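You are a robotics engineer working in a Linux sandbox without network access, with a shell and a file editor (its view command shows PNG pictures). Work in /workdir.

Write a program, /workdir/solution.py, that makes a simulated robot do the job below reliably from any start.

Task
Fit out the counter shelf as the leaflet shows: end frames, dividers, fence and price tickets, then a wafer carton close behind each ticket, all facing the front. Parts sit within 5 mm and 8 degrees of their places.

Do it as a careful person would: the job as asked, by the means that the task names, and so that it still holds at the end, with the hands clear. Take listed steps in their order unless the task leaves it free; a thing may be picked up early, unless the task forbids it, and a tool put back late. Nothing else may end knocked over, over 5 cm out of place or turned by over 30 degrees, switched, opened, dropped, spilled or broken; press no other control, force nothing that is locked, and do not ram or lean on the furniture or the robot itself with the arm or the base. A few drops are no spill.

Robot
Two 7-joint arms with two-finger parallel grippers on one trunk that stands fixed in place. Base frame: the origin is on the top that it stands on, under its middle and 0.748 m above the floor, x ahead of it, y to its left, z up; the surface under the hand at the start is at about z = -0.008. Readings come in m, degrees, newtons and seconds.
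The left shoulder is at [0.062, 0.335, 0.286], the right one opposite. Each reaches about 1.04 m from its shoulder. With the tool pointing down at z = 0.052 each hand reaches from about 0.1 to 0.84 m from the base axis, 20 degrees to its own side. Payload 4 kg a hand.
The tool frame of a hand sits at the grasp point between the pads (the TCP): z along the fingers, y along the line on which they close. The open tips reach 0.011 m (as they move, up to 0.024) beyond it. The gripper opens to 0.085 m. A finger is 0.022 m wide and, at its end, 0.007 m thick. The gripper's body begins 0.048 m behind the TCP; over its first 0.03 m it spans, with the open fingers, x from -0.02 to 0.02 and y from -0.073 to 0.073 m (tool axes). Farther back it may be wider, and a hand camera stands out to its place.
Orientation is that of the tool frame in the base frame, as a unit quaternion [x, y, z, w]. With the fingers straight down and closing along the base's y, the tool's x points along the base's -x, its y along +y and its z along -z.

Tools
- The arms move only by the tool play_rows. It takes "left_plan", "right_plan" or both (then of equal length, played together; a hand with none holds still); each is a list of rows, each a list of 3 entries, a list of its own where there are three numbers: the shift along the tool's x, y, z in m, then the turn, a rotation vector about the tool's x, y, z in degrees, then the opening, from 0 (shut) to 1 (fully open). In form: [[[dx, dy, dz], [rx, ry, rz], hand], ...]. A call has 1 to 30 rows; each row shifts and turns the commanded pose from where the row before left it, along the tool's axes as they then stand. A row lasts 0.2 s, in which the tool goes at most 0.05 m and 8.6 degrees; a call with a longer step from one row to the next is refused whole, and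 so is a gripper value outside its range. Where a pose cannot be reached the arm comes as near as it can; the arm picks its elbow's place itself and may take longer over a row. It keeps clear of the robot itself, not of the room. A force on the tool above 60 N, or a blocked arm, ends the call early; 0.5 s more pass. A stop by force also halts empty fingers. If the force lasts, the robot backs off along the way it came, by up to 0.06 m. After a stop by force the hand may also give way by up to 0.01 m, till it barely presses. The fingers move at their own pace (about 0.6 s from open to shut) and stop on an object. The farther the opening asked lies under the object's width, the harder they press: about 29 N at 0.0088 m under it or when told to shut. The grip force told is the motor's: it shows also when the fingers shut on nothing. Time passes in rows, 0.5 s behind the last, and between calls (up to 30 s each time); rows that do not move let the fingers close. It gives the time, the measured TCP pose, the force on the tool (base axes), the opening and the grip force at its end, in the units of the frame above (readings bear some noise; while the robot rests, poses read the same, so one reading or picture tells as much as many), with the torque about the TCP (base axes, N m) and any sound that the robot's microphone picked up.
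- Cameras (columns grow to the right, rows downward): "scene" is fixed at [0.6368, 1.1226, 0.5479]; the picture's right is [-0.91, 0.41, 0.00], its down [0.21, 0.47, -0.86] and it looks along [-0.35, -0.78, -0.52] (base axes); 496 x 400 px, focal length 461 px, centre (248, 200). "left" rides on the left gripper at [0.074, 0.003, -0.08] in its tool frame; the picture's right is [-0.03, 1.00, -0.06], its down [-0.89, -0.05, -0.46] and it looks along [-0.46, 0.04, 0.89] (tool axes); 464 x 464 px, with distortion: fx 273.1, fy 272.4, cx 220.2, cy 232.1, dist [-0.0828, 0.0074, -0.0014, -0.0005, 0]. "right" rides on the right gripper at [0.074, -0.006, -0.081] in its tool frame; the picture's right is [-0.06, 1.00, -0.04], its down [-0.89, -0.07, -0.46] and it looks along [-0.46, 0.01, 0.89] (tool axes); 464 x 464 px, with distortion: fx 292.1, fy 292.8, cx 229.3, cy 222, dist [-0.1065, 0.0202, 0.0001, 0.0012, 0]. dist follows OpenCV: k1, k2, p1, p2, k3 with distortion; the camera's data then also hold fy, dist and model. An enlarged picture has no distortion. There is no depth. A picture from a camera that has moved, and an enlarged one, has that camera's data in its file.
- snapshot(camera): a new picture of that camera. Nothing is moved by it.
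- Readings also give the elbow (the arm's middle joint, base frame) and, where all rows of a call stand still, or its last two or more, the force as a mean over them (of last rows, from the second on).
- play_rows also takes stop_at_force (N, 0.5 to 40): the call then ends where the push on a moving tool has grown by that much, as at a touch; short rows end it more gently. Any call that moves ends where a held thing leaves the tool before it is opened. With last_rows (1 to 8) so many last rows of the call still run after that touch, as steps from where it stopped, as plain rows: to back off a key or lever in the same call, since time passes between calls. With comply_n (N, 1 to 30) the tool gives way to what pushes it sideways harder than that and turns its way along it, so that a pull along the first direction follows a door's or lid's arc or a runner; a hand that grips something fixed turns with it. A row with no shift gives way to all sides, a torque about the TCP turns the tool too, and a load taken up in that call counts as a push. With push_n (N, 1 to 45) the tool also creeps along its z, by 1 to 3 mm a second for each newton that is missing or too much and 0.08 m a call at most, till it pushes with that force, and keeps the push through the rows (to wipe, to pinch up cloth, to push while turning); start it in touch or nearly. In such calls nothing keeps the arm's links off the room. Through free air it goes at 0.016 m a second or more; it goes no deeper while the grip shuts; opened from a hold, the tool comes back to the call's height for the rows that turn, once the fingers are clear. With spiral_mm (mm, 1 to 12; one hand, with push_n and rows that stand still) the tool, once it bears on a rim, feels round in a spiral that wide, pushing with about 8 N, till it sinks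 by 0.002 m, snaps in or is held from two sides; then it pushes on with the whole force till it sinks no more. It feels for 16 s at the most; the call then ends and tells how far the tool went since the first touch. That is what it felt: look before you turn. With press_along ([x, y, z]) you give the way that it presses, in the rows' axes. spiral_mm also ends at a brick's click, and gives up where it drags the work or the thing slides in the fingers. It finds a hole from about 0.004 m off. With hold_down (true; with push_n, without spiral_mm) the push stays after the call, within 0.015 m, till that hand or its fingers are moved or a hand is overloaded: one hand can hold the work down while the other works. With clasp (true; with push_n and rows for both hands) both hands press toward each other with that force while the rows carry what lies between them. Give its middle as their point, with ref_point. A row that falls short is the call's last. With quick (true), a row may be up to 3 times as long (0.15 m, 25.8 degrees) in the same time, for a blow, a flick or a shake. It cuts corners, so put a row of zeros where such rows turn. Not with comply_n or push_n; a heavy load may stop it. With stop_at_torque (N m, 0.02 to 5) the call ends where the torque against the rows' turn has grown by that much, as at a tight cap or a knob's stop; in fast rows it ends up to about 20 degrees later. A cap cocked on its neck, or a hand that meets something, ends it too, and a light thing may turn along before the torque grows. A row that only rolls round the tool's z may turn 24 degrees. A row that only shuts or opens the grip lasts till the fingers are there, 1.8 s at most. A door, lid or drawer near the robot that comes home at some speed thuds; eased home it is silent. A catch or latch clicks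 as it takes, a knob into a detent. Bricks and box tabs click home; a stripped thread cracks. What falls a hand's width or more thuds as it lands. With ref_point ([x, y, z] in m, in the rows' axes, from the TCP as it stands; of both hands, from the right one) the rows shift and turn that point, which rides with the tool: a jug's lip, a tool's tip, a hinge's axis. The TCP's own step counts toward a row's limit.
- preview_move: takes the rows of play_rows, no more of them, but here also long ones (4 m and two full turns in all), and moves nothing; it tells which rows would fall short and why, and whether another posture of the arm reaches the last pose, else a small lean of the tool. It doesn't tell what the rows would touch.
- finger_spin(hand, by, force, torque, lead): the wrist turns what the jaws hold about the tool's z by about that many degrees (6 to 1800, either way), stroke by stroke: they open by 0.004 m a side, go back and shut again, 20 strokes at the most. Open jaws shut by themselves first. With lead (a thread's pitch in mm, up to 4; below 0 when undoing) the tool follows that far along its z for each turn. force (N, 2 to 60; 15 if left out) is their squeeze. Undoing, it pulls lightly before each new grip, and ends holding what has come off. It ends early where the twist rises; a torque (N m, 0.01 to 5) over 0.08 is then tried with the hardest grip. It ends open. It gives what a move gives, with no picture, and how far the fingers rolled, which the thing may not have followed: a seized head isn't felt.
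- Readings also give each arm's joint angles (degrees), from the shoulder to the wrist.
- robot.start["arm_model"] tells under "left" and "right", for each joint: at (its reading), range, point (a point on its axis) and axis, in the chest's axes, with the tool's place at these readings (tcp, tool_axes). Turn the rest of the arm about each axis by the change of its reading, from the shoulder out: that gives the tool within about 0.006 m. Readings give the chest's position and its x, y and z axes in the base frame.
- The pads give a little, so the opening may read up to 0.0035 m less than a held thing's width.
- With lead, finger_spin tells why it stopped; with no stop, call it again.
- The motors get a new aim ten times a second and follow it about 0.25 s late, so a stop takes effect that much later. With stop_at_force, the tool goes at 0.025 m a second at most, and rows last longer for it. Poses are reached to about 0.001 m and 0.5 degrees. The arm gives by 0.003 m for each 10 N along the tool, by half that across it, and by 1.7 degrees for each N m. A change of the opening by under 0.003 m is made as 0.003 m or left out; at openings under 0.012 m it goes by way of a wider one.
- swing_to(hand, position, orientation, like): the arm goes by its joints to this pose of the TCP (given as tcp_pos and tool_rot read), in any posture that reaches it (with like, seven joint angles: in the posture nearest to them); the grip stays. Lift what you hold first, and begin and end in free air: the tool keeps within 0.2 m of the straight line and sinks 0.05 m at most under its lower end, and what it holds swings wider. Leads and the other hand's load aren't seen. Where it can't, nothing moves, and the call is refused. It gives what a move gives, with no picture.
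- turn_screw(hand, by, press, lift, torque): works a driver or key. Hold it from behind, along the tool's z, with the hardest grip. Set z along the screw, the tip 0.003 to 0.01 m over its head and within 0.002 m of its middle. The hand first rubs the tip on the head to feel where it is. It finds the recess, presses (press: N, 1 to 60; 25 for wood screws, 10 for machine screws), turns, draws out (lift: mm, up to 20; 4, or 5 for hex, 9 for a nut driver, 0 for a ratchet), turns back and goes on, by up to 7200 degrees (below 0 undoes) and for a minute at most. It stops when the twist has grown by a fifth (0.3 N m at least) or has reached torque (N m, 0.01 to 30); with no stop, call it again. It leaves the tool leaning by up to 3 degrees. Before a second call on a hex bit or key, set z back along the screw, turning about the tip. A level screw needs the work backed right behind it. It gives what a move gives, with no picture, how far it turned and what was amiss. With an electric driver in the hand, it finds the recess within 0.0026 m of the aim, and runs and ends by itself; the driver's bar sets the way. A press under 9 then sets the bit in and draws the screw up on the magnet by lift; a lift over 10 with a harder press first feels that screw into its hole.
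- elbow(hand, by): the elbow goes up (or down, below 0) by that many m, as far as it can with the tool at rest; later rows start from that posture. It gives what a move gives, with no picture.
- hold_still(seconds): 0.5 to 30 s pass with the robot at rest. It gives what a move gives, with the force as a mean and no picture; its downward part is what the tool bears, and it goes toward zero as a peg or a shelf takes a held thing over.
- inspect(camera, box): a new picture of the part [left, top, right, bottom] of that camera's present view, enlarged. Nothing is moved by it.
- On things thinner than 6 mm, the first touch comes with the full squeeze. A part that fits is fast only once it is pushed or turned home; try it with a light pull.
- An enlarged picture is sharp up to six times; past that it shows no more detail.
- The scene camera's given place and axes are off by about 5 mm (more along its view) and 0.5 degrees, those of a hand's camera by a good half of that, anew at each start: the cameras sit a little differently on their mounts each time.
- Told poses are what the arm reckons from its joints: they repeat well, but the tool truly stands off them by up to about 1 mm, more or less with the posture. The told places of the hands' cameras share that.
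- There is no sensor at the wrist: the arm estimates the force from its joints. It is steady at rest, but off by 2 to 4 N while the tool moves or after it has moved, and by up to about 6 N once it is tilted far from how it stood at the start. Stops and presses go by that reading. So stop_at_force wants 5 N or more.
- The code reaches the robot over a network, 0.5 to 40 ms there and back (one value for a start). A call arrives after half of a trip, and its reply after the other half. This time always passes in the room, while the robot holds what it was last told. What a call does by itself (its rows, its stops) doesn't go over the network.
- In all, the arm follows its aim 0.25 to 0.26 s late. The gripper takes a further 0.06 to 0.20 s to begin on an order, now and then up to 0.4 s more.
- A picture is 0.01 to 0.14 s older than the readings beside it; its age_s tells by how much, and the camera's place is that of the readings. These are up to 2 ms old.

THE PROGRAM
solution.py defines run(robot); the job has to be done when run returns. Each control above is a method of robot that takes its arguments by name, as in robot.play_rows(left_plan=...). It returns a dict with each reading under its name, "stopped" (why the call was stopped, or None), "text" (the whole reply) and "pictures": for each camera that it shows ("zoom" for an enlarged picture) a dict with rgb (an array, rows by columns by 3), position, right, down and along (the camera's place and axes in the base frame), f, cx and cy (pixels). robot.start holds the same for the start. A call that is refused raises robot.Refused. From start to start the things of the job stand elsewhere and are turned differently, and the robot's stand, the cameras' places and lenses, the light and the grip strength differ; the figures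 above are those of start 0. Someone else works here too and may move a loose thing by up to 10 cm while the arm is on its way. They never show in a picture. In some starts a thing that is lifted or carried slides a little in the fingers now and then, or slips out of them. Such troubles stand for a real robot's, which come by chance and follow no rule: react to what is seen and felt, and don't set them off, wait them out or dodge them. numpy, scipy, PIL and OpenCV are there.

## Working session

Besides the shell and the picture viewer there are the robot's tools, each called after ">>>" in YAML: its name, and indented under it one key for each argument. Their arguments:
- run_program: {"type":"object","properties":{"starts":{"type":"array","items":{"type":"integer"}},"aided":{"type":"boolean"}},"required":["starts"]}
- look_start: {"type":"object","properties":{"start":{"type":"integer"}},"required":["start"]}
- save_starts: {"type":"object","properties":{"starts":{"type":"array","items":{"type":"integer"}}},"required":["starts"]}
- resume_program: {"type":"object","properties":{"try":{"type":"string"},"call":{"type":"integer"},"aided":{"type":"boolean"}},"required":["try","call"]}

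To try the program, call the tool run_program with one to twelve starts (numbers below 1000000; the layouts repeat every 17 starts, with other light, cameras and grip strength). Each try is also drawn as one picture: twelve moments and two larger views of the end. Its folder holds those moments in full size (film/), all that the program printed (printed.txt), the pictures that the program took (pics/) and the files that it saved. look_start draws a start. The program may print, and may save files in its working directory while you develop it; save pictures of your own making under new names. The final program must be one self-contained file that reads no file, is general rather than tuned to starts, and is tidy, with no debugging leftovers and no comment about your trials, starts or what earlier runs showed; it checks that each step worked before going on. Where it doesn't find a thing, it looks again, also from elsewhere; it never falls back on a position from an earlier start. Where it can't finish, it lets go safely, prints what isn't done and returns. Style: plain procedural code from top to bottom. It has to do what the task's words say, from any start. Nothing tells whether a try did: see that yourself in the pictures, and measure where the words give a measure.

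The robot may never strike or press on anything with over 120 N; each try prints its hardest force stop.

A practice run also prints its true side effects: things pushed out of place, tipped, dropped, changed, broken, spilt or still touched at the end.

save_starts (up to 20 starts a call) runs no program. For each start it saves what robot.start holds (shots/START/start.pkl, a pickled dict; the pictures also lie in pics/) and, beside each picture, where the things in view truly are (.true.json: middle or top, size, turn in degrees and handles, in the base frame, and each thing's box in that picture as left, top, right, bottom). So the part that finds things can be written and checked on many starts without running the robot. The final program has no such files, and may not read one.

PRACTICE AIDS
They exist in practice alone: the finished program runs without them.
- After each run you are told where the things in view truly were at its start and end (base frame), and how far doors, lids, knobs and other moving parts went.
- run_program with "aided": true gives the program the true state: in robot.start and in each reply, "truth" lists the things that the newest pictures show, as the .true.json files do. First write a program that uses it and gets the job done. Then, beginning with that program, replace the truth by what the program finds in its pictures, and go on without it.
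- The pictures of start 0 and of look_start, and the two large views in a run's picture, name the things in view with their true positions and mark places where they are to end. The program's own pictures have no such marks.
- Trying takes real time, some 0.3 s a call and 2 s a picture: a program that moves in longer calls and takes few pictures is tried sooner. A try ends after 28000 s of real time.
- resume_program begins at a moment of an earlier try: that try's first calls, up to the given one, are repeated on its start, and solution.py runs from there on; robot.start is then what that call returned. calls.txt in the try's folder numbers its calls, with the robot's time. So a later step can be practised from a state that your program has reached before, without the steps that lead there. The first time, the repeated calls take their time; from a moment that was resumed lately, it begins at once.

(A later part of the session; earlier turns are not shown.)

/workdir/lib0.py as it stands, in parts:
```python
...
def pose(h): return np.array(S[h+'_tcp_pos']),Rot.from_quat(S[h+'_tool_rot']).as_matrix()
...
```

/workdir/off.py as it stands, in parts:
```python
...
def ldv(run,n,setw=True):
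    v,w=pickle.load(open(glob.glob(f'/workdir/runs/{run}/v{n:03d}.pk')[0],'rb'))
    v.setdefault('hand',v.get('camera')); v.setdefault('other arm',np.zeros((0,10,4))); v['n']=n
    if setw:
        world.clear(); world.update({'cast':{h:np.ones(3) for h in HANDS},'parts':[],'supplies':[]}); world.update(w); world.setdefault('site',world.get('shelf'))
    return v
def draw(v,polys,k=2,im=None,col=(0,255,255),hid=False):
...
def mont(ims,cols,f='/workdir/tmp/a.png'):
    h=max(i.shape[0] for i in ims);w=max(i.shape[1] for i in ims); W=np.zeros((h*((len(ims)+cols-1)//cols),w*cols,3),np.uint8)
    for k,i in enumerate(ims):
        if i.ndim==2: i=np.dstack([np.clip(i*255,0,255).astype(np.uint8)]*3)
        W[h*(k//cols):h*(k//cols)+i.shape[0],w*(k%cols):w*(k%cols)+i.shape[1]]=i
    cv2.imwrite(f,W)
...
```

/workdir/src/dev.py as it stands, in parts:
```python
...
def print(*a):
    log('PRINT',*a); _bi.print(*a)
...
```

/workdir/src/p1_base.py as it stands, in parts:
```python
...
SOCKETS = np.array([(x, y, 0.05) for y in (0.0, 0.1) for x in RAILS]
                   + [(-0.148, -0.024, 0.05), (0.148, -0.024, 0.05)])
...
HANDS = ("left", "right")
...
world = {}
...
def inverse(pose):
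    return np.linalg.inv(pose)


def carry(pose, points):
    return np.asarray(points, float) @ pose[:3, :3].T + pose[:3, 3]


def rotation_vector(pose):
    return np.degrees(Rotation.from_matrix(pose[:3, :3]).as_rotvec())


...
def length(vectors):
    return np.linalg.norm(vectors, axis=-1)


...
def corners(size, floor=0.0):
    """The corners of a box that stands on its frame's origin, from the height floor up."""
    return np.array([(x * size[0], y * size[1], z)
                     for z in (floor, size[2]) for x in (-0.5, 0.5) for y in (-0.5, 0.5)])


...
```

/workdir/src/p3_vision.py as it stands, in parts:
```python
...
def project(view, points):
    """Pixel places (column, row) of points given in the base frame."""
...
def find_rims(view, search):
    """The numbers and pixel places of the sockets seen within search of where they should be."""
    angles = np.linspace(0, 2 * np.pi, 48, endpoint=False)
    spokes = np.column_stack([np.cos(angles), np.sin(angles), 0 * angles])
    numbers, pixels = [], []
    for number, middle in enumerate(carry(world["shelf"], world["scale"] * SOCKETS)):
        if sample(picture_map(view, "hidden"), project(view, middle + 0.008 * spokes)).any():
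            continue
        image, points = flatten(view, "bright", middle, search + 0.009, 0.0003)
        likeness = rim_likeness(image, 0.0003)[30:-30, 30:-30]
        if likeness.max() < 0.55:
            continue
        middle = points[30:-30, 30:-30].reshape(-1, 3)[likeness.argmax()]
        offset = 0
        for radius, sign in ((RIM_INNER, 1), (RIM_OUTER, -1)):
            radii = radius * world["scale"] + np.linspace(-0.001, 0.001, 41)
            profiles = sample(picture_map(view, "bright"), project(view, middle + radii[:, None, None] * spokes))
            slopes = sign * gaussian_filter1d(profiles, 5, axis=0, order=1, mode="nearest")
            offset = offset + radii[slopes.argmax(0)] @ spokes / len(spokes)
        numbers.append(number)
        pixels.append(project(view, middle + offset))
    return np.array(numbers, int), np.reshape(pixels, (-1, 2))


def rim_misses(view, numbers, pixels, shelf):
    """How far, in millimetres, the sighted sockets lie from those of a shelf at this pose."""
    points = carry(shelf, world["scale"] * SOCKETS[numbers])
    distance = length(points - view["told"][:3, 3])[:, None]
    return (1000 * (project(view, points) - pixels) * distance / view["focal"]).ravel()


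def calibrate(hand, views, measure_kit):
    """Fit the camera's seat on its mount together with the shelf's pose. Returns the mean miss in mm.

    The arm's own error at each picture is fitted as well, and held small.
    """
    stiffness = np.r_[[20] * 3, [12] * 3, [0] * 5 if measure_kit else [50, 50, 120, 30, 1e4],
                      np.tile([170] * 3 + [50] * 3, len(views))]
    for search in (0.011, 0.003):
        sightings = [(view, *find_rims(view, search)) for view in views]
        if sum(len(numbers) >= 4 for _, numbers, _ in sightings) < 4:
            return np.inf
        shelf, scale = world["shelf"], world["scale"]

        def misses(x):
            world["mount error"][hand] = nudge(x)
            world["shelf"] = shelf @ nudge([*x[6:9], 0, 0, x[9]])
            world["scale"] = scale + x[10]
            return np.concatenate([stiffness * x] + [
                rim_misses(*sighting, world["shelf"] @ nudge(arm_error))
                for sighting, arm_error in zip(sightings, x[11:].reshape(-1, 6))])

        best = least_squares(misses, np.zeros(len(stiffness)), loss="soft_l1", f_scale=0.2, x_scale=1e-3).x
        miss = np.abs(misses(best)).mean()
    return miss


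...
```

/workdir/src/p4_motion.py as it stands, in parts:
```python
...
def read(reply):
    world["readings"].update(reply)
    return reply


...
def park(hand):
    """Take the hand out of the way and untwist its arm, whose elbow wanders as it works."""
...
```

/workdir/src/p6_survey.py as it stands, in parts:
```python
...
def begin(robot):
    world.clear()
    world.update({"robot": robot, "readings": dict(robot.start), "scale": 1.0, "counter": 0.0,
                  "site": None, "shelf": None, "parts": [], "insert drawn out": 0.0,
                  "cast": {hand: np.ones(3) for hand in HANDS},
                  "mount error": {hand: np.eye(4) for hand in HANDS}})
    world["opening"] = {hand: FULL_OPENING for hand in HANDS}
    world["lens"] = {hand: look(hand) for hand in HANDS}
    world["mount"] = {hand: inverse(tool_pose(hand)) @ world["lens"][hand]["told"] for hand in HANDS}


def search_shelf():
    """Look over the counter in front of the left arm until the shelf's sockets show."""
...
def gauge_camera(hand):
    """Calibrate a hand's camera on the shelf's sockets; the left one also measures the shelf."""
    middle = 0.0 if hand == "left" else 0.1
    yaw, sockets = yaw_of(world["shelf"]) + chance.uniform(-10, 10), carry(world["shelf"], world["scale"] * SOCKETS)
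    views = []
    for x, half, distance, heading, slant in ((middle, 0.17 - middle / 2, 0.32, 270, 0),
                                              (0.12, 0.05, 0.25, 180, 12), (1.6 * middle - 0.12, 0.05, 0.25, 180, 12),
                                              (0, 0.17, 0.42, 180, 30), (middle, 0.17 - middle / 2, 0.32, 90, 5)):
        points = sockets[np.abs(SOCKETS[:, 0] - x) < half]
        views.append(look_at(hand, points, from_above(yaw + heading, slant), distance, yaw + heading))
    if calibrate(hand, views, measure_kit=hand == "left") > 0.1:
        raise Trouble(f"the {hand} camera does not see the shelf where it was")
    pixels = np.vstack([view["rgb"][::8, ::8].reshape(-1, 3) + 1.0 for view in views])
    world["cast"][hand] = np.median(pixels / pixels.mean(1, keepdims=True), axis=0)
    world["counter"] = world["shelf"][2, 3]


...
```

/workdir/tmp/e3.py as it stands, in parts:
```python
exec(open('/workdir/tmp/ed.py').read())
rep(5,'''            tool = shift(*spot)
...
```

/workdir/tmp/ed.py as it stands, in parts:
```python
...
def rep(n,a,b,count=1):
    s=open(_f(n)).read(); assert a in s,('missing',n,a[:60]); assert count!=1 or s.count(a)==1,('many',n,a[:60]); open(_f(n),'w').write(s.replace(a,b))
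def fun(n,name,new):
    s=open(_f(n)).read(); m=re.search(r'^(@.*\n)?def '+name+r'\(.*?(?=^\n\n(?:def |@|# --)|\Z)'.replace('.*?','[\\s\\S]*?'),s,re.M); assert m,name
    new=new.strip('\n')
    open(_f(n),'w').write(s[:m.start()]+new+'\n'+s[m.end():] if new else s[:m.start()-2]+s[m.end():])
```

```bash
cd /workdir; cat src/p7_job.py; cat tmp/ed.py tmp/lg.sh
```

```text
# ---------------------------------------------------------------- handling the parts

def is_gripped(hand, grasp):
    if grasp["width"] < 0.01:
        return 0.0012 < grip_width(hand) < grasp["width"] + 0.003
    return grip_force(hand) > 0.55 and abs(grip_width(hand) - grasp["width"]) < 0.007


def close_on(hand, grasp):
    """Shut on a thin part. A wide one is crushed from a millimetre under its width on, so creep up on that."""
    if grasp["width"] < 0.01:
        set_opening(hand, 0)
        return
    opening = grasp["width"] - 0.0006
    while opening > grasp["width"] - 0.006:
        set_opening(hand, opening + 0.005)
        set_opening(hand, opening)
        if grip_force(hand) > 1.6:
            return
        opening -= 0.0002 if grip_force(hand) > 0.3 else 0.0004


def let_go(hand, grasp):
    """Open the fingers a little and draw them back."""
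    set_opening(hand, min(grasp["opening"], grasp["width"] + 0.01))
    feel_toward(hand, tool_pose(hand) @ shift(z=-grasp["depth"] - 0.02), force=10)


def take(part):
    """Pick the part up, or take it out of the other hand."""
    giver = part["hand"]
    for _, hand, grasp in ranked_grasps(part, routes(part)[1].min(0)):
        tool = pose_of(part) @ grasp["tool"]
        if not giver:
            get_ready(hand)
        set_opening(hand, grasp["opening"])
        way = way_to(hand, stand_off(tool, grasp), [tool])
        part["failures"].append((hand, tool))
        if way:
            break
    else:
        raise Trouble("no hand can get at it")
    move(hand, *way)
    rest()

    pose, handle = pose_of(part), pose_of(part) @ grasp["handle"]
    leeway = (0.003, 0.004, 0.0007, 0.7, 0.3, 0.15 / size_of(part["kind"])[0])
    seen_at, match, seen = polish(part, pose, [look(hand, frame_points(part, pose))], leeway, handle, rounds=4)
    if match > 0.55 and length((inverse(handle) @ seen_at @ grasp["handle"])[:2, 3] / (0.008, 0.005)) < 1:
        tool = seen_at @ grasp["tool"]
    elif seen > 0.2 and not giver and not part.pop("looked again", False):
        part["failures"].pop()
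        part["looked again"] = True
        raise Trouble("it is not where it was")

    tip_travel = tip_reach(grasp["width"]) - tip_reach(grasp["opening"])
    beyond = 0 if grasp["depth"] else 0.006 + tip_travel
    shortfall = feel_toward(hand, tool @ shift(z=beyond))
    if shortfall < beyond + 0.002:
        if shortfall > 0:
            move(hand, tool_pose(hand) @ shift(z=-tip_travel - 0.0003))
        close_on(hand, grasp)
    if not is_gripped(hand, grasp):
        let_go(hand, grasp)
        raise Trouble("the fingers did not get hold of it")

    given_by = part["grip"]
    x, _, z = (inverse(tool) @ tool_pose(hand))[:3, 3]
    part.update(hand=hand, grip=grasp, grasp=grasp["tool"] @ shift(x, 0, z))
    if giver:
        let_go(giver, given_by)
    else:
        gripped_at = tool_pose(hand)
        way_out = pose_of(part)[:3, 2] if stands_upright(pose) else UP
        if feel_toward(hand, shift(*0.028 * way_out) @ gripped_at, force=15) > 0.002:
            feel_toward(hand, gripped_at, force=15)
            part["hand"] = None
            let_go(hand, grasp)
            raise Trouble("it is stuck")
    part["failures"].pop()


def watch(part, points, earlier=()):
    """The earlier pictures of the held part and, if the free hand gets a view, one more from another side."""
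    closing = tool_pose(part["hand"])[:3, 1]
    directions = np.array([from_above(azimuth, slant) for azimuth in range(0, 360, 15) for slant in (5, 25, 45, 58)])
    suitable = np.abs(directions @ closing) > 0.6
    for view in earlier:
        suitable &= directions @ unit(camera_pose(view)[:3, 3] - points.mean(0)) < 0.85
    try:
        return [*earlier, look_at(OTHER[part["hand"]], points, directions[suitable], 0.27, part=part)]
    except Trouble:
        return [*earlier]


def measure_grasp(part, views, leeway=(0.006, 0.0004, 0.01, 0.4, 4, 0.3)):
    """See how the part sits in the fingers now. Returns whether the pictures tell."""
    tool = tool_pose(part["hand"])
    pose, match, seen = polish(part, pose_of(part), views, leeway, pivot=tool @ shift(z=0.012))
    if match > 0.6 and seen > 0.15:
        part["grasp"] = inverse(pose) @ tool
    return match > 0.6 and seen > 0.15


def way_down(part, pose):
    """Poses of the part from just above all that is near down to this one, keeping off a leaning end frame."""
    points, solids = part_body(part["kind"])[1], scenery(without=part)

    def room(x, z):
        return gap(carry(pose @ shift(x, 0, z), points), solids)

    top = 0.016 + next((z for z in np.arange(0.02, 0.15, 0.004) if room(0, z) > 0.011), 0.15)
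    aside = max((0, -0.003, 0.003), key=lambda x: min(room(x, 0.08), 0.006))
    steps = [(aside, top), (aside, 0.085), (0, 0.07)] if aside else [(0, top)]
    return [pose @ shift(x, 0, z) for x, z in steps] + [pose]


def lowest_hold(part, pose):
    """How far above this pose the part has to be let go, if the fingers would meet something farther down."""
    points = carry(pose @ part["grasp"], hand_body(part["grip"]["opening"])[1])
    solids = scenery(without=part)
    return next((z for z in np.arange(0, 0.012, 0.001) if gap(points + z * UP, solids) > 0.003), 0)


def present(part, pose):
    """Carry the held part to above this pose, and let the free hand see how it sits in the fingers."""
    hand, watcher = part["hand"], OTHER[part["hand"]]
    park(watcher)
    travel(hand, way_down(part, pose)[0] @ part["grasp"], [pose @ part["grasp"]])
    set_opening(watcher, FULL_OPENING)
    points = frame_points(part, pose_of(part), pose)
    views = watch(part, points)
    if views and not measure_grasp(part, views):
        views = watch(part, points, views)
        if not measure_grasp(part, views, (0.01, 0.001, 0.012, 2, 12, 1)):
            raise Trouble("it cannot be made out in the fingers")
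    flip = inverse(read_prints(part, pose_of(part), views, half_turns())) @ pose_of(part)
    if not np.allclose(flip, np.eye(4)):
        tool = flip @ part["grip"]["tool"]
        part.update(grasp=flip @ part["grasp"],
                    grip=min(grasps_of(part["kind"]), key=lambda grasp: np.abs(grasp["tool"] - tool).sum()))
        raise Trouble("it is the wrong way round")


def seat(part, pose):
    """Lower the held part to this pose; where it meets a rim, probe round about until it goes in."""
    hand, height, way = part["hand"], lowest_hold(part, pose), way_down(part, pose)
    probes = [carry(turn("z", angle), (radius, 0, 0))
              for radius, angles in ((0, [0, 0]), (0.0015, (90, 270, 0, 180)), (0.0025, (45, 225, 135, 315)), (0.0033, (90, 270, 0, 180)))
              for angle in angles]
    above = (way[0] - pose)[2, 3]
    for probe in probes:
        steps = [each for each in way[:-1] if (each - pose)[2, 3] < above + 0.001] or [shift(z=above) @ pose]
        for each in steps + [shift(z=height) @ pose]:
            if feel_toward(hand, each @ shift(*probe) @ part["grasp"]):
                break
        measure_grasp(part, [look(OTHER[hand], frame_points(part, pose_of(part)))], (0.002, 0.0002, 0.008, 0.2, 3, 0.2))
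        if (pose_of(part) - pose)[2, 3] < max(height + 0.003, 0.008):
            return
        feel_toward(hand, shift(z=0.008) @ tool_pose(hand), force=15)
        above = (pose_of(part) - pose)[2, 3]
    raise Trouble("it does not go in")


def set_down(part, pose):
    """Bring the held part to this pose on the shelf, let go of it and see that it stands there."""
    hand, place = part["hand"], inverse(world["shelf"]) @ pose
    part["failures"].append((hand, pose @ part["grip"]["tool"]))
    present(part, pose)
    if follow_shelf([look(each) for each in HANDS], OTHER[hand]) > 0.006:
        raise Trouble("the shelf has been moved")
    pose = world["shelf"] @ place
    if not in_reach(hand, [pose @ part["grasp"]]):
        park(OTHER[hand])
    seat(part, pose)
    if follow_shelf([look(each) for each in HANDS], OTHER[hand]) > 0.006:
        raise Trouble("the shelf has been moved")
    part["failures"].pop()
    part.update(hand=None, pose=pose, doubtful=True)
    let_go(hand, part["grip"])
    seen_at, match, seen = fit_standing(part, pose, [look(each, frame_points(part, pose)) for each in HANDS])
    if match > 0.6 and seen > 0.15 and lies_near(part, seen_at, pose):
        part.update(pose=seen_at, doubtful=False)


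def hand_over(part, pose):
    """Hold the part out at this pose for the other hand to take."""
    giver, taker = part["hand"], OTHER[part["hand"]]
    park(taker)
    travel(giver, pose @ part["grip"]["tool"])
    set_opening(taker, FULL_OPENING)
    points, away = frame_points(part, pose_of(part)), tool_pose(giver)[:3, 2]
    azimuth = np.degrees(np.arctan2(away[1], away[0]))
    views = [look_at(taker, points, from_above(azimuth + side, slant), 0.22, part=part)
             for side, slant in ((0, 10), (-60, 45), (60, 45))]
    if not measure_grasp(part, views, (0.008, 0.002, 0.005, 12, 12, 3)):
        raise Trouble("it cannot be made out in the fingers")
    take(part)


def pass_on(part):
    """Bring the held part one step nearer to its place."""
    row, grip = HANDS.index(part["hand"]), part["grip"]
    poses, tables = routes(part)
    costs = tables[:, row, grip["number"]]
    meeting = exchange(part, part["hand"], grip, tables.min(0)) if costs.min() > HAND_OVER else None
    if meeting is not None:
        hand_over(part, meeting)
    elif np.isfinite(costs.min()):
        set_down(part, poses[costs.argmin()])
    else:
        lay_aside(part)


def lay_aside(part):
    """Lower the held part to where it was picked up until it touches, and let go."""
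    hand = part["hand"]
    way = way_to(hand, shift(z=0.04) @ part["pose"] @ part["grasp"])
    if way:
        move(hand, *way)
    lowest = carry(pose_of(part), part_body(part["kind"])[1])[:, 2].min()
    feel_toward(hand, shift(z=world["counter"] - lowest) @ tool_pose(hand), force=5)
    part.update(pose=pose_of(part), hand=None, doubtful=True)
    let_go(hand, part["grip"])


# ---------------------------------------------------------------- the job

def lies_near(part, pose, wanted):
    """Whether the part is where it is wanted. A seat keeps its part nearer than the pictures can tell."""
    miss = inverse(middle_of(part["kind"], wanted)) @ middle_of(part["kind"], pose)
    slack = 0.8 if part["kind"] == "carton" else 1.2
    return length(miss[:3, 3]) < slack * 0.005 and length(rotation_vector(miss)) < slack * 8


def is_placed(part):
    return (not (part["lost"] or part["hand"] or part["doubtful"])
            and any(lies_near(part, part["pose"], goal) for goal in goal_poses(part)))


def install(part):
    """Work on one part until it is seen in its place, whatever happens to it on the way."""
    troubles = 0
    for _ in range(30):
        if part["hand"] and not is_gripped(part["hand"], part["grip"]):
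            print(f"The {name_of(part)} slipped out of the fingers.")
            part.update(pose=pose_of(part), hand=None, lost=True)
        if is_placed(part) or troubles > (2 if part["lost"] else 6):
            break
        step = search_for if part["lost"] else pass_on if part["hand"] else examine if part["doubtful"] else take
        try:
            step(part)
        except (Trouble, world["robot"].Refused) as trouble:
            print(f"The {name_of(part)}: {trouble}.")
            troubles += not part["hand"] or is_gripped(part["hand"], part["grip"])
            part["doubtful"] = True
    if part["hand"]:
        lay_aside(part)


def attempt(step, *arguments, times=1):
    """Try a step until it works, so many times at most."""
    for _ in range(times):
        try:
            step(*arguments)
            return
        except (Trouble, world["robot"].Refused) as trouble:
            print(f"Held up: {trouble}.")


def carton_rows():
    """The direction along the insert that leads away from its tickets, and its cartons in that order."""
    cartons = [part for part in world["parts"] if part["kind"] == "carton" and part["home"] is not None]
    if len(cartons) < 2:
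        raise Trouble("the delivery insert cannot be made out")
    home = cartons[0]["home"]
    along = home[:3, 1] * np.sign(home[:3, 1] @ world["shelf"][:3, 1])
    return along, sorted(cartons, key=lambda part: part["home"][:3, 3] @ along)


def slide_insert(drawn_out):
    """Pinch the web between the two emptied carton slots and slide the insert till it is drawn out this far."""
    along, cartons = carton_rows()
    a, b = (part["home"][:3, 3] for part in cartons[-2:])
    across = (b - a) * np.sign(np.cross(b - a, along)[2])
    web = shift(*(a + b)[:2] / 2, world["counter"]) @ turn("z", np.degrees(np.arctan2(across[1], across[0])))
    web = web @ scaled(y=-CARTON_ROWS_APART, z=SUPPLY_TOP)
    grasp = {"width": world["scale"] * WEB_WIDTH, "opening": 0.046, "depth": 0.009}
    tool = web @ hand_pose(0, 0, -grasp["depth"], -90, 14) @ shift(z=-tip_reach(grasp["width"]))
    slide = shift(*(drawn_out - world["insert drawn out"]) * web[:3, 1])

    get_ready("right")
    rise("right")
    set_opening("right", grasp["opening"])
    travel("right", shift(z=0.03) @ tool, [tool, slide @ tool])
    for probe in (0, 0.004, -0.004, 0.008, -0.008):
        aim = shift(*probe * web[:3, 1]) @ tool
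        move("right", shift(z=0.02) @ aim, step=0.01)
        if feel_toward("right", aim) < 0.004:
            set_opening("right", grasp["width"] - 0.003)
            break
    gripped_at = tool_pose("right")
    if is_gripped("right", grasp):
        feel_toward("right", slide @ gripped_at, force=15)
    change = tool_pose("right") @ inverse(gripped_at)
    world["insert drawn out"] += (tool_pose("right") - gripped_at)[:3, 3] @ web[:3, 1]
    for part in world["parts"]:
        if part["supply"] == "insert" and part["home"] is not None:
            part.update(pose=change @ part["pose"] if at_home(part) else part["pose"], home=change @ part["home"])
    let_go("right", grasp)
    if abs(drawn_out - world["insert drawn out"]) > 0.015:
        raise Trouble("the delivery insert did not slide")


def uncover_tickets():
    """Make room for the hands at the tickets, which stand between a row of cartons and the left arm's column.

    That row waits at the back of the shelf for its turn, and the insert is drawn away from the column.
    """
    for carton in filter(at_home, carton_rows()[1][:-2]):
        carton["waiting"] = True
        install(carton)
        carton["waiting"] = False
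    if any(map(at_home, carton_rows()[1][:-2])):
        raise Trouble("the cartons are still in the way")
    slide_insert(0.09)
    survey("insert")


def review():
    """Look the whole shelf over, and doubt every part that is not seen in its place."""
    park("right")
    area = carry(world["shelf"] @ scaled(y=0.025), corners(world["scale"] * np.array([0.32, 0.17, 0.15]), 0.04))
    sides = ((-120, 35), (180, 30), (0, 0), (30, 25))
    views = look_from("left", area, [from_above(yaw_of(world["shelf"]) + azimuth, slant) for azimuth, slant in sides], 0.33)
    follow_shelf(views, "left")
    for part in filter(is_placed, world["parts"]):
        part["pose"], match, seen = fit_standing(part, part["pose"], views)
        part["doubtful"] = (match < 0.6 and seen > 0.1) or not is_placed(part)


def fit_out():
    attempt(measure_shelf, times=4)
    if not world["parts"]:
        return
    for supply in ("insert", "block"):
        attempt(survey, supply, times=2)
    for _ in range(3):
        for kind in STEPS:
            parts = [part for part in world["parts"] if part["kind"] == kind]
            if kind == "ticket" and any(map(at_home, parts)):
                attempt(uncover_tickets, times=3)
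            for part in parts:
                install(part)
            if world["insert drawn out"] > 0.015:
                attempt(slide_insert, 0, times=3)
        attempt(review)
        if all(map(is_placed, world["parts"])):
            return


def run(robot):
    begin(robot)
    fit_out()
    for hand in reversed(HANDS):
        attempt(park, hand)
    undone = [name_of(part) for part in world["parts"] or list_parts() if not is_placed(part)]
    print("Not done: " + ", ".join(undone) + "." if undone else "The shelf is fitted out.")
import re,glob
def _f(n): return glob.glob(f'/workdir/src/p{n}_*.py')[0] if isinstance(n,int) else n
def rep(n,a,b,count=1):
    s=open(_f(n)).read(); assert a in s,('missing',n,a[:60]); assert count!=1 or s.count(a)==1,('many',n,a[:60]); open(_f(n),'w').write(s.replace(a,b))
def fun(n,name,new):
    s=open(_f(n)).read(); m=re.search(r'^(@.*\n)?def '+name+r'\(.*?(?=^\n\n(?:def |@|# --)|\Z)'.replace('.*?','[\\s\\S]*?'),s,re.M); assert m,name
    new=new.strip('\n')
    open(_f(n),'w').write(s[:m.start()]+new+'\n'+s[m.end():] if new else s[:m.start()-2]+s[m.end():])
#!/bin/bash
# usage: lg.sh run from to
awk -v a=${2:-0} -v b=${3:-99999} '{t=substr($0,2); t=t+0; if (t>=a && t<=b) print}' /workdir/runs/$1/log.txt | sed -e 's/stopped in row.*changed by as.*//' -e 's/  */ /g' -e 's/\[ /[/g' -e 's/ \]/]/g' -e 's/measure_grasp/mg/' -e 's/array//' | cut -c1-170
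```

```bash
cd /workdir; cp -r src /tmp/src_bak5; cat tmp/k1.py off.py tmp/v1.py tmp/v2.py; ls runs | tr '\n' ' '; df -h . | tail -1; tmp/lg.sh 023_start31 0 200 | head -30
```

```text
exec(open('/workdir/off.py').read())
run=sys.argv[1]; a=int(sys.argv[2])
V=[ldv(run,i) for i in range(a,a+5)]
print(world['scale'],world['shelf'][:3,3],[t for t in V[0]['truth'] if t['name']=='counter shelf'][0]['size'][0]/0.336)
print([len(find_rims(v,0.011)[0]) for v in V]); print(calibrate(V[0]['hand'],V,V[0]['hand']=='left'),world['scale'],world['shelf'][:3,3]); print([len(find_rims(v,0.003)[0]) for v in V])
import os; os.environ["OPENBLAS_NUM_THREADS"]="1"
import glob,pickle,sys,time
for f in sorted(glob.glob('/workdir/src/p[0-9]_*.py')): exec(compile(open(f).read(),f,'exec'))
np.set_printoptions(precision=4,suppress=True,linewidth=170)
def ldv(run,n,setw=True):
    v,w=pickle.load(open(glob.glob(f'/workdir/runs/{run}/v{n:03d}.pk')[0],'rb'))
    v.setdefault('hand',v.get('camera')); v.setdefault('other arm',np.zeros((0,10,4))); v['n']=n
    if setw:
        world.clear(); world.update({'cast':{h:np.ones(3) for h in HANDS},'parts':[],'supplies':[]}); world.update(w); world.setdefault('site',world.get('shelf'))
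    return v
def draw(v,polys,k=2,im=None,col=(0,255,255),hid=False):
    if im is None:
        im=v['rgb'][:,:,::-1].copy()
        if hid: im[picture_map(v,'hidden')>0,0]=150
        im=cv2.resize(im,None,fx=k,fy=k,interpolation=cv2.INTER_CUBIC); cv2.putText(im,str(v.get('n')),(4,14),0,0.5,(0,255,255),1)
    for P in polys:
        uv=(project(v,np.atleast_2d(P))+0.5)*k-0.5
        if len(uv)==1: cv2.circle(im,tuple(np.round(uv[0]*16).astype(int)),8,col,-1,cv2.LINE_AA,4)
        else: cv2.polylines(im,[np.round(np.clip(uv,-1e4,1e4)*16).astype(np.int32)],False,col,1,cv2.LINE_AA,4)
    return im
def lines(kind,pose):
    if kind in BARS: return [carry(pose,beads(a,b,0.02)) for a,b,_ in wires_of(kind)]
    B=corners(size_of(kind)); s=size_of(kind)
    return [carry(pose,beads(B[i],B[j],0.02)) for i,j in itertools.combinations(range(8),2) if i^j in(1,2,4)]+[carry(pose,np.array([(-.15,-.5,.8),(0,-.5,1),(.15,-.5,.8)])*s)]
def mont(ims,cols,f='/workdir/tmp/a.png'):
    h=max(i.shape[0] for i in ims);w=max(i.shape[1] for i in ims); W=np.zeros((h*((len(ims)+cols-1)//cols),w*cols,3),np.uint8)
    for k,i in enumerate(ims):
        if i.ndim==2: i=np.dstack([np.clip(i*255,0,255).astype(np.uint8)]*3)
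        W[h*(k//cols):h*(k//cols)+i.shape[0],w*(k%cols):w*(k%cols)+i.shape[1]]=i
    cv2.imwrite(f,W)
import os
DBG=int(os.environ.get('DBG',0))
exec(open('/workdir/off.py').read())
ims=[]
run=sys.argv[1]
for n in sys.argv[3:]:
    v=ldv(run,int(n)); im=v['rgb'][:,:,::-1].copy(); cv2.putText(im,n,(4,14),0,0.5,(0,255,255),1); ims.append(im)
mont(ims,int(sys.argv[2]))
exec(open('/workdir/off.py').read())
run,name,cols=sys.argv[1],sys.argv[2],int(sys.argv[3]); ims=[]
for n in sys.argv[4:]:
    m=n.endswith('m'); v=ldv(run,int(n.rstrip('m')))
    ps=[p for p in world['parts'] if name in name_of(p) and p['pose'] is not None]
    if m: ims.append(picture_map(v,ps[0]['colour'])*1.2); continue
    ims.append(draw(v,sum([lines(p['kind'],pose_of(p)) for p in ps],[]),k=1))
mont(ims,cols)
002_start0 003_start0 004_start0 005_start0 006_start0 007_start0 007_start7 008_start1 008_start10 008_start11 008_start12 008_start16 008_start4 008_start5 008_start8 009_start0 009_start8 010_start1 010_start10 010_start11 010_start2 010_start3 010_start4 010_start5 010_start6 010_start7 010_start9 011_start0 012_start0 013_start0 014_start118 014_start12 014_start27 014_start4 014_start45 014_start7 015_start0 015_start2 015_start3 015_start5 016_start0 016_start1 016_start2 016_start3 017_start0 017_start16 017_start4 017_start9 018_start16 018_start3 018_start9 019_start16 019_start9 020_start16 020_start9 021_start16 021_start2 021_start4 021_start6 021_start9 022_start16 022_start2 022_start9 023_start0 023_start18 023_start23 023_start27 023_start30 023_start31 /dev/vda        252G  5.1G   77G   7% /
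[28.1 v8] PRINT Held up: the left camera does not see the shelf where it was.
[55.3 v14] PRINT Held up: the left camera does not see the shelf where it was.
[85.8 v19] PRINT Held up: the shelf was not found.
[115.5 v24] PRINT Held up: the shelf was not found.
[125.3 v24] PRINT Not done: end frame, end frame, divider, divider, divider, purple ticket, green ticket, red ticket, yellow ticket, fence, red carton, yellow carton, gre
[125.3 v24] END
```

```bash
cd /workdir; cat > tmp/k2.py <<'E'
exec(open('/workdir/off.py').read())
run=sys.argv[1]; ims=[]
for a in map(int,sys.argv[2:]):
  for i in range(a,a+5):
    v=ldv(run,i); S=carry(world['shelf'],world['scale']*SOCKETS)
    im=draw(v,list(S),k=0.7); n,p=find_rims(v,0.011)
    for q in p: cv2.circle(im,tuple((q*0.7).astype(int)),4,(0,0,255),1)
    ims.append(im)
  print(world['scale'],world['shelf'][:3,3],[ (t['size'][0]/0.336,t['centre']) for t in v['truth'] if t['name']=='counter shelf'])
mont(ims,5)
E
python3 tmp/k2.py 023_start31 4 10
```

```text
0.9123768804877312 [0.3657 0.3677 0.    ] [(0.9404761904761905, [0.395, 0.342, 0.071])]
0.9223241766035402 [0.3673 0.3673 0.    ] [(0.9404761904761905, [0.395, 0.342, 0.071])]
```

View /workdir/tmp/a.png

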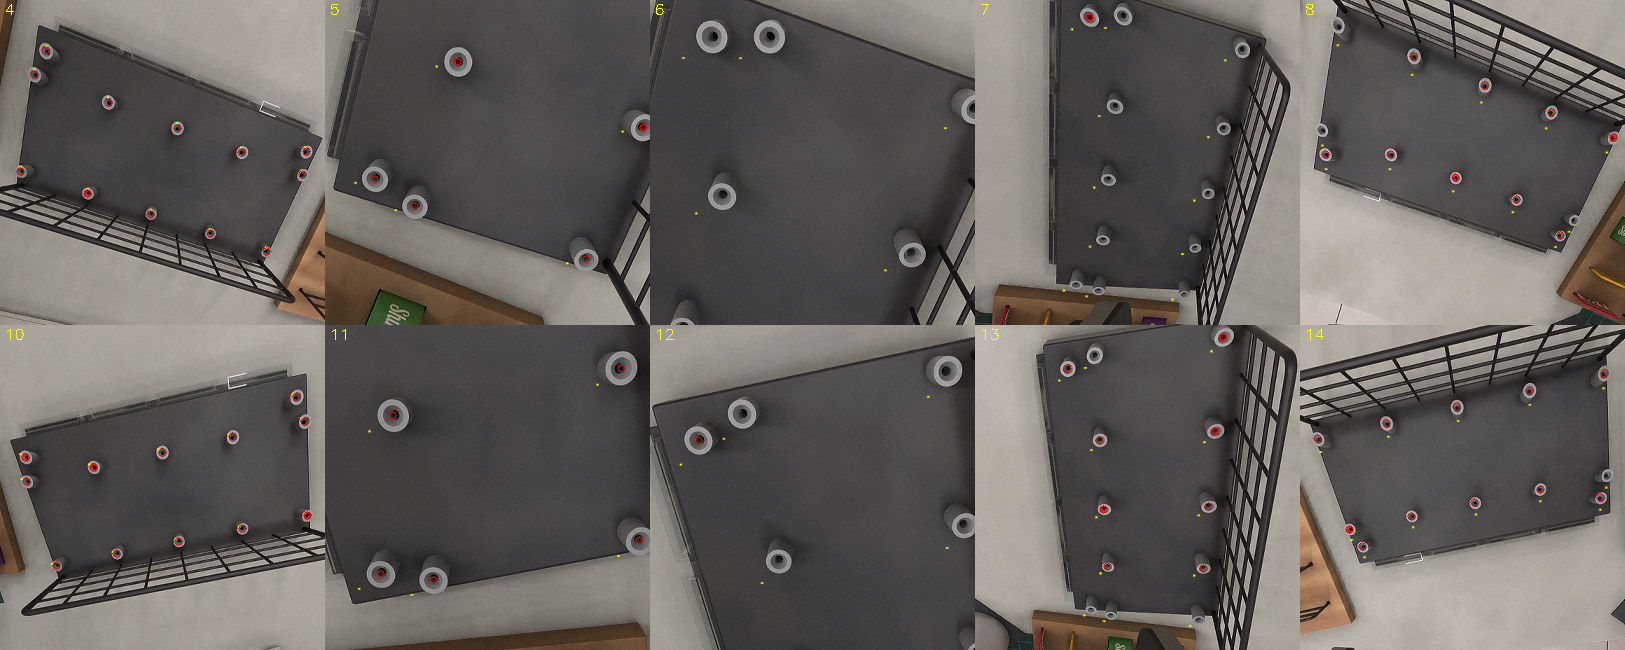

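```bash
cd /workdir; cat > tmp/e1.py <<'E'
exec(open('/workdir/tmp/ed.py').read())
rep(3,'''        middle = points[30:-30, 30:-30].reshape(-1, 3)[likeness.argmax()]
''','''        points = points[30:-30, 30:-30].reshape(-1, 3)
        middle = points[np.argmax(likeness.ravel() - 8 * length(points - middle))]
''')
fun(3,'rim_misses','''
def rim_misses(view, numbers, pixels, shelf):
    """About how far, in millimetres, the sighted sockets lie from those of a shelf at this pose."""
    points = carry(shelf, world["scale"] * SOCKETS[numbers])
    return (300 * (project(view, points) - pixels) / view["focal"]).ravel()
''')
rep(3,'''    for search in (0.011, 0.003):
        sightings''','''    for search in (0.021, 0.008, 0.003):
        sightings''')
rep(6,'''        points = sockets[np.abs(SOCKETS[:, 0] - x) < half]
''','''        points = np.vstack([socket + corners((0.02, 0.02, 0)) for socket in sockets[np.abs(SOCKETS[:, 0] - x) < half]])
''')
rep(6,'''    world.update({"robot": robot, "readings": dict(robot.start), "scale": 1.0, "counter": 0.0,
                  "site": None, "shelf": None, "parts": [], "insert drawn out": 0.0,
                  "cast": {hand: np.ones(3) for hand in HANDS},
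                  "mount error": {hand: np.eye(4) for hand in HANDS}})
''','''    world.update({"robot": robot, "readings": dict(robot.start), "site": None, "parts": [], "insert drawn out": 0.0,
                  "cast": {hand: np.ones(3) for hand in HANDS}})
''')
rep(6,'''    park("right")
    world["shelf"], world["scale"] = search_shelf()
''','''    world.update({"scale": 1.0, "counter": 0.0, "shelf": None, "mount error": {hand: np.eye(4) for hand in HANDS}})
    park("right")
    world["shelf"], world["scale"] = search_shelf()
''')
E
python3 tmp/e1.py
cat > tmp/k3.py <<'E'
exec(open('/workdir/off.py').read())
for run,a in [('023_start31',4),('023_start31',10)]+[(r,a) for r in('023_start0','023_start18','023_start23','023_start27','023_start30','022_start16','022_start2','022_start9') for a in (4,9)]:
    V=[ldv(run,i) for i in range(a,a+5)]
    T=[t for t in V[0]['truth'] if t['name']=='counter shelf'][0]
    t=time.time(); m=calibrate(V[0]['hand'],V,V[0]['hand']=='left')
    e=world['mount error'][V[0]['hand']]
    print(run,V[0]['hand'],'miss %.3f scale %.4f/%.4f'%(m,world['scale'],T['size'][0]/0.336),(1000*carry(inverse(world['shelf']),T['centre'])/world['scale']).round(1),(1000*e[:3,3]).round(1),rotation_vector(e).round(2),[len(find_rims(v,0.003)[0]) for v in V],'%.1fs'%(time.time()-t))
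E
python3 tmp/k3.py
```

```text
023_start31 left miss 0.019 scale 0.9403/0.9405 [-0.6 32.3 78.9] [-1.3  5.9 -2.8] [-0.03 -0.09  0.02] [12, 4, 4, 11, 12] 1.4s
023_start31 left miss 0.019 scale 0.9410/0.9405 [-0.7 32.4 78.3] [-1.3  6.3 -3.5] [ 0.03 -0.05 -0.09] [12, 4, 4, 10, 12] 1.4s
023_start0 left miss 0.025 scale 0.9639/0.9643 [-1.  33.2 76.9] [-0.1 -0.6 -3.1] [ 0.11 -0.13  0.15] [11, 5, 5, 11, 11] 1.3s
023_start0 right miss 0.011 scale 0.9638/0.9643 [-0.2 32.4 76.7] [-1.1  0.4  2.2] [-0.11 -0.04  0.22] [6, 5, 4, 7, 6] 1.1s
023_start18 left miss 0.020 scale 1.0678/1.0655 [-0.8 32.  79.7] [-2.4 -2.7 -1.9] [0.22 0.26 0.2 ] [12, 5, 5, 12, 12] 1.4s
023_start18 right miss 0.015 scale 1.0679/1.0655 [ 0.  32.4 79. ] [-0.7 -1.8  2.2] [ 0.4   0.1  -0.05] [7, 5, 4, 11, 7] 1.1s
023_start23 left miss 0.015 scale 1.0334/1.0327 [ 0.4 32.1 78.6] [-3.2 -1.  -0.3] [-0.04  0.11 -0.02] [10, 5, 4, 12, 11] 1.3s
023_start23 right miss 0.030 scale 1.0334/1.0327 [ 0.4 32.7 77.7] [ 2.  -2.3 -2.8] [0.02 0.47 0.23] [7, 5, 4, 11, 7] 1.1s
023_start27 left miss 0.018 scale 0.9820/0.9821 [ 0.3 31.7 78.8] [ 3.3 -0.8 -0.3] [ 0.03 -0.05  0.05] [11, 5, 5, 11, 12] 1.3s
023_start27 right miss 0.016 scale 0.9819/0.9821 [ 0.1 31.1 79.3] [-1.5 -2.1 -1.3] [ 0.12  0.07 -0.  ] [7, 5, 4, 10, 7] 1.0s
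023_start30 left miss 0.022 scale 0.9270/0.9286 [ 0.4 31.7 78.8] [-0.5  0.  -2.6] [ 0.04 -0.13 -0.2 ] [10, 5, 5, 9, 10] 1.3s
023_start30 right miss 0.019 scale 0.9269/0.9286 [ 0.3 32.2 78.1] [-2.4 -3.9 -5.6] [-0.16  0.02 -0.18] [7, 3, 4, 10, 7] 1.1sTraceback (most recent call last):
  File "/workdir/tmp/k3.py", line 3, in <module>
    V=[ldv(run,i) for i in range(a,a+5)]
       ~~~^^^^^^^
  File "<string>", line 6, in ldv
IndexError: list index out of range
```

```bash
cd /workdir; for r in runs/022_* runs/023_*; do echo $r $(grep -A2 "closed in" $r/log.txt | grep -E "closed|took" | sed -e 's/.*closed in \([0-9.]*\) s, under/|/' -e 's/, read//' -e 's/, F//' -e 's/.*took \(.\).*\/[0-9.]* /\1→/' ); done
```

```text
runs/022_start16
runs/022_start2
runs/022_start9
runs/023_start0 | 1.2 0.0 2.2 r→2.3 | 0.8 0.0 2.0 r→1.7 | 0.6 0.0 2.3 l→2.6 | 1.0 0.0 2.5 l→1.5 | 0.8 0.0 1.9 l→1.8 | 0.8 0.0 2.0 l→1.8 | 0.8 0.0 2.0 r→2.2
runs/023_start18 | 1.0 0.3 1.8 r→2.1 | 0.6 -0.5 2.2 l→0.5 | 0.6 -2.2 7.1 l→6.3 | 4.4 3.7 2.0 l→1.4 | 3.4 3.1 1.9 l→0.4 | 3.8 3.1 1.7 l→0.8
runs/023_start23 | 0.6 0.2 2.1 r→1.6 | 0.8 0.2 2.5 r→2.5 | 1.0 0.2 2.4 l→2.1 | 0.8 0.2 2.9 l→3.1 | 0.8 0.2 2.9 l→2.1 | 0.8 0.2 2.2 l→2.9
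runs/023_start27 | 1.0 0.2 2.2 r→1.9 | 1.2 0.2 2.0 r→1.7 | 1.0 0.2 1.7 l→2.0 | 1.2 0.2 2.1 l→2.0 | 1.2 0.2 1.9 l→2.1 | 1.0 0.2 1.8 l→1.3
runs/023_start30 | 1.0 0.2 2.1 r→2.7 | 0.8 0.2 2.7 r→2.5 | 0.6 0.2 2.4 l→1.3 | 0.8 0.2 2.6 l→2.3 | 1.0 0.2 1.9 l→2.5 | 1.0 0.2 2.2 l→1.8
runs/023_start31
```

```bash
cd /workdir; grep -l "depth 0.0 " runs/*/log.txt; grep -h "slipped" runs/*/log.txt | wc -l; grep "slipped" runs/*/log.txt | cut -c1-110; cat src/x9.py | head -30; sed -n 1,12p src/x6.py
```

```text
runs/017_start16/log.txt
17
runs/015_start5/log.txt:[248.2 v38] PRINT The divider slipped out of the fingers.
runs/015_start5/log.txt:[304.5 v47] PRINT The divider slipped out of the fingers.
runs/015_start5/log.txt:[380.7 v56] PRINT The divider slipped out of the fingers.
runs/015_start5/log.txt:[459.6 v65] PRINT The divider slipped out of the fingers.
runs/015_start5/log.txt:[520.9 v74] PRINT The divider slipped out of the fingers.
runs/015_start5/log.txt:[582.0 v83] PRINT The divider slipped out of the fingers.
runs/015_start5/log.txt:[668.5 v95] PRINT The divider slipped out of the fingers.
runs/015_start5/log.txt:[740.8 v104] PRINT The divider slipped out of the fingers.
runs/017_start16/log.txt:[208.4 v33] PRINT The end frame slipped out of the fingers.
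runs/017_start16/log.txt:[286.1 v43] PRINT The end frame slipped out of the fingers.
runs/017_start16/log.txt:[400.1 v58] PRINT The end frame slipped out of the fingers.
runs/017_start16/log.txt:[740.5 v106] PRINT The yellow carton slipped out of the fingers.
runs/017_start16/log.txt:[1122.1 v141] PRINT The yellow carton slipped out of the fingers.
runs/017_start9/log.txt:[318.2 v54] PRINT The divider slipped out of the fingers.
runs/023_start18/log.txt:[432.0 v80] PRINT The yellow carton slipped out of the fingers.
runs/023_start18/log.txt:[1270.9 v186] PRINT The red carton slipped out of the fingers.
runs/023_start18/log.txt:[1412.3 v198] PRINT The red carton slipped out of the fingers.

def run(robot):
    begin(robot); T=robot.start['truth']; T=T['things'] if isinstance(T,dict) else T
    sh=[t for t in T if t['name']=='counter shelf'][0]; s=sh['size'][0]/0.336; z=sh['foot_top_z'][0]
    world.update(scale=s,counter=z); world['shelf']=shift(*sh['centre'][:2],z)@turn('z',sh['yaw'])@shift(y=-0.032*s)
    world['parts']=list_parts(); C=[t for t in T if 'carton' in t['name']]; C.sort(key=lambda t:t['centre'][0]+0.3*t['centre'][1])
    P=world['parts'][10:10+len(C)]
    for p,t in zip(P,C): p.update(pose=shift(*t['centre'][:2],z+0.004)@turn('z',t['yaw']%180),lost=False)
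    w=0.03*s; log('sizes',s,[t['size'] for t in C])
    def rd(h,w): r=world['readings']; return '%.1f/%.1f'%(1000*(w-r[h+'_grip_width']),r[h+'_grip_force'])
    def tr(name):
        t=robot.snapshot(camera='scene')['truth']; t=t['things'] if isinstance(t,dict) else t
        return [x for x in t if x['name']==name]
    h='right'; set_opening(h,0); log('shut',rd(h,0)); get_ready(h); set_opening(h,0.03)
    try:
        tool=world['shelf']@scaled(0.078,0,0.05)@hand_pose(0,0,-0.014+tip_reach(0.0136),90); d=0.0136*s
        travel(h,shift(z=0.06)@tool,[tool]); feel_toward(h,tool); o=[]
        for u in np.repeat(np.arange(0.0006,0.0062,0.0005),2):
            set_opening(h,d+0.004); t0=world['readings']['time']; set_opening(h,d-u); a=rd(h,d); t1=world['readings']['time']; rest(1.0); o.append('%.1f(%.1f):%s>%s'%(u*1000,t1-t0,a,rd(h,d)))
        log('rigid',*o); set_opening(h,0.03); move(h,shift(z=0.1)@tool)
    except Trouble as e: log(e)
    for k,p in enumerate(P):
        h='right' if k<2 else 'left'
        try:
            get_ready(h); set_opening(h,0.048); tool=p['pose']@hand_pose(0,0,0.125*s-0.028+tip_reach(w),0)
            travel(h,shift(z=0.06)@tool,[tool]); feel_toward(h,tool); o=[]
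            if k%2==0:
                for n in range(6):
                    set_opening(h,0.048); set_opening(h,w-0.0009); o.append(rd(h,w))
                o.append('|')

LAY=[[0.9643, -0.008, 0.2968, 0.3254, -134.0, 0.1253, 0.098, -132.1429], [1.0655, 0.0, 0.3243, 0.3494, -131.0, 0.1695, 0.093, -130.0], [0.9464, -0.004, 0.368, 0.3758, -136.0, 0.1733, 0.116, -132.0], [1.006, -0.007, 0.3147, 0.3581, -122.0, 0.1735, 0.1018, -133.0], [0.9881, -0.005, 0.3826, 0.4082, -153.0, 0.199, 0.1525, -138.25], [1.0655, -0.006, 0.3463, 0.3764, -131.0, 0.1855, 0.126, -131.25], [1.0327, -0.008, 0.336, 0.3928, -136.0, 0.1868, 0.132, -134.125], [0.9911, -0.005, 0.3598, 0.2946, -133.0, 0.1305, 0.096, -136.75], [0.9851, -0.005, 0.3449, 0.3774, -138.0, 0.192, 0.13, -139.0], [0.9792, -0.005, 0.3487, 0.3907, -142.0, 0.187, 0.1385, -134.0], [0.9821, -0.01, 0.3456, 0.32, -132.0, 0.1485, 0.1175, -141.0], [0.9345, -0.006, 0.2879, 0.3543, -123.0, 0.144, 0.0907, -128.0], [0.9464, -0.01, 0.3562, 0.3415, -144.0, 0.1545, 0.115, -142.0], [0.9286, -0.001, 0.3819, 0.3738, -140.0, 0.2005, 0.1527, -134.75], [0.9405, -0.001, 0.3737, 0.3633, -135.0, 0.1942, 0.136, -140.25], [1.0149, -0.004, 0.2902, 0.3651, -133.0, 0.1515, 0.0955, -130.0], [1.0208, -0.001, 0.2733, 0.3595, -136.0, 0.1395, 0.0805, -132.0]]; KEYS=[[0.319, 0.304], [0.35, 0.327], [0.389, 0.354], [0.342, 0.341]]
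def run(robot):
    begin(robot); t=robot.start['truth']; t=t['things'] if isinstance(t,dict) else t
    me=KEYS.index([x['centre'][:2] for x in t if x['name']=='counter shelf'][0])
    for h in ('right','left'): t0=world['readings']['time']; park(h); log(h,world['readings'][h+'_joint angles'],hand_numbers(tool_pose(h)),world['readings']['text'][:200])
    out=[]
    for i in [(4,9,2),(5,13,1),(15,12,6),(16,0,14)][me]:
        s,z,ox,oy,a,cx,cy,b=LAY[i]; world['scale']=s
        places=[shift(cx,cy,z+.004)@turn('z',b)@scaled(x,y) for y in(-.0975,-.1425) for x in(-.045,.045)]+[shift(ox,oy,z)@turn('z',a)@scaled(x,-.054,.008) for x in LANES]
        for (k,P),h,side in itertools.product(enumerate(places),HANDS,(0,180)):
            for kind,lean in [('f',l) for l in(-60,-45,-32,-20,-10,0,10,20,32,45,60)]+[('e',l) for l in(-20,0,10,20,32)]:
```

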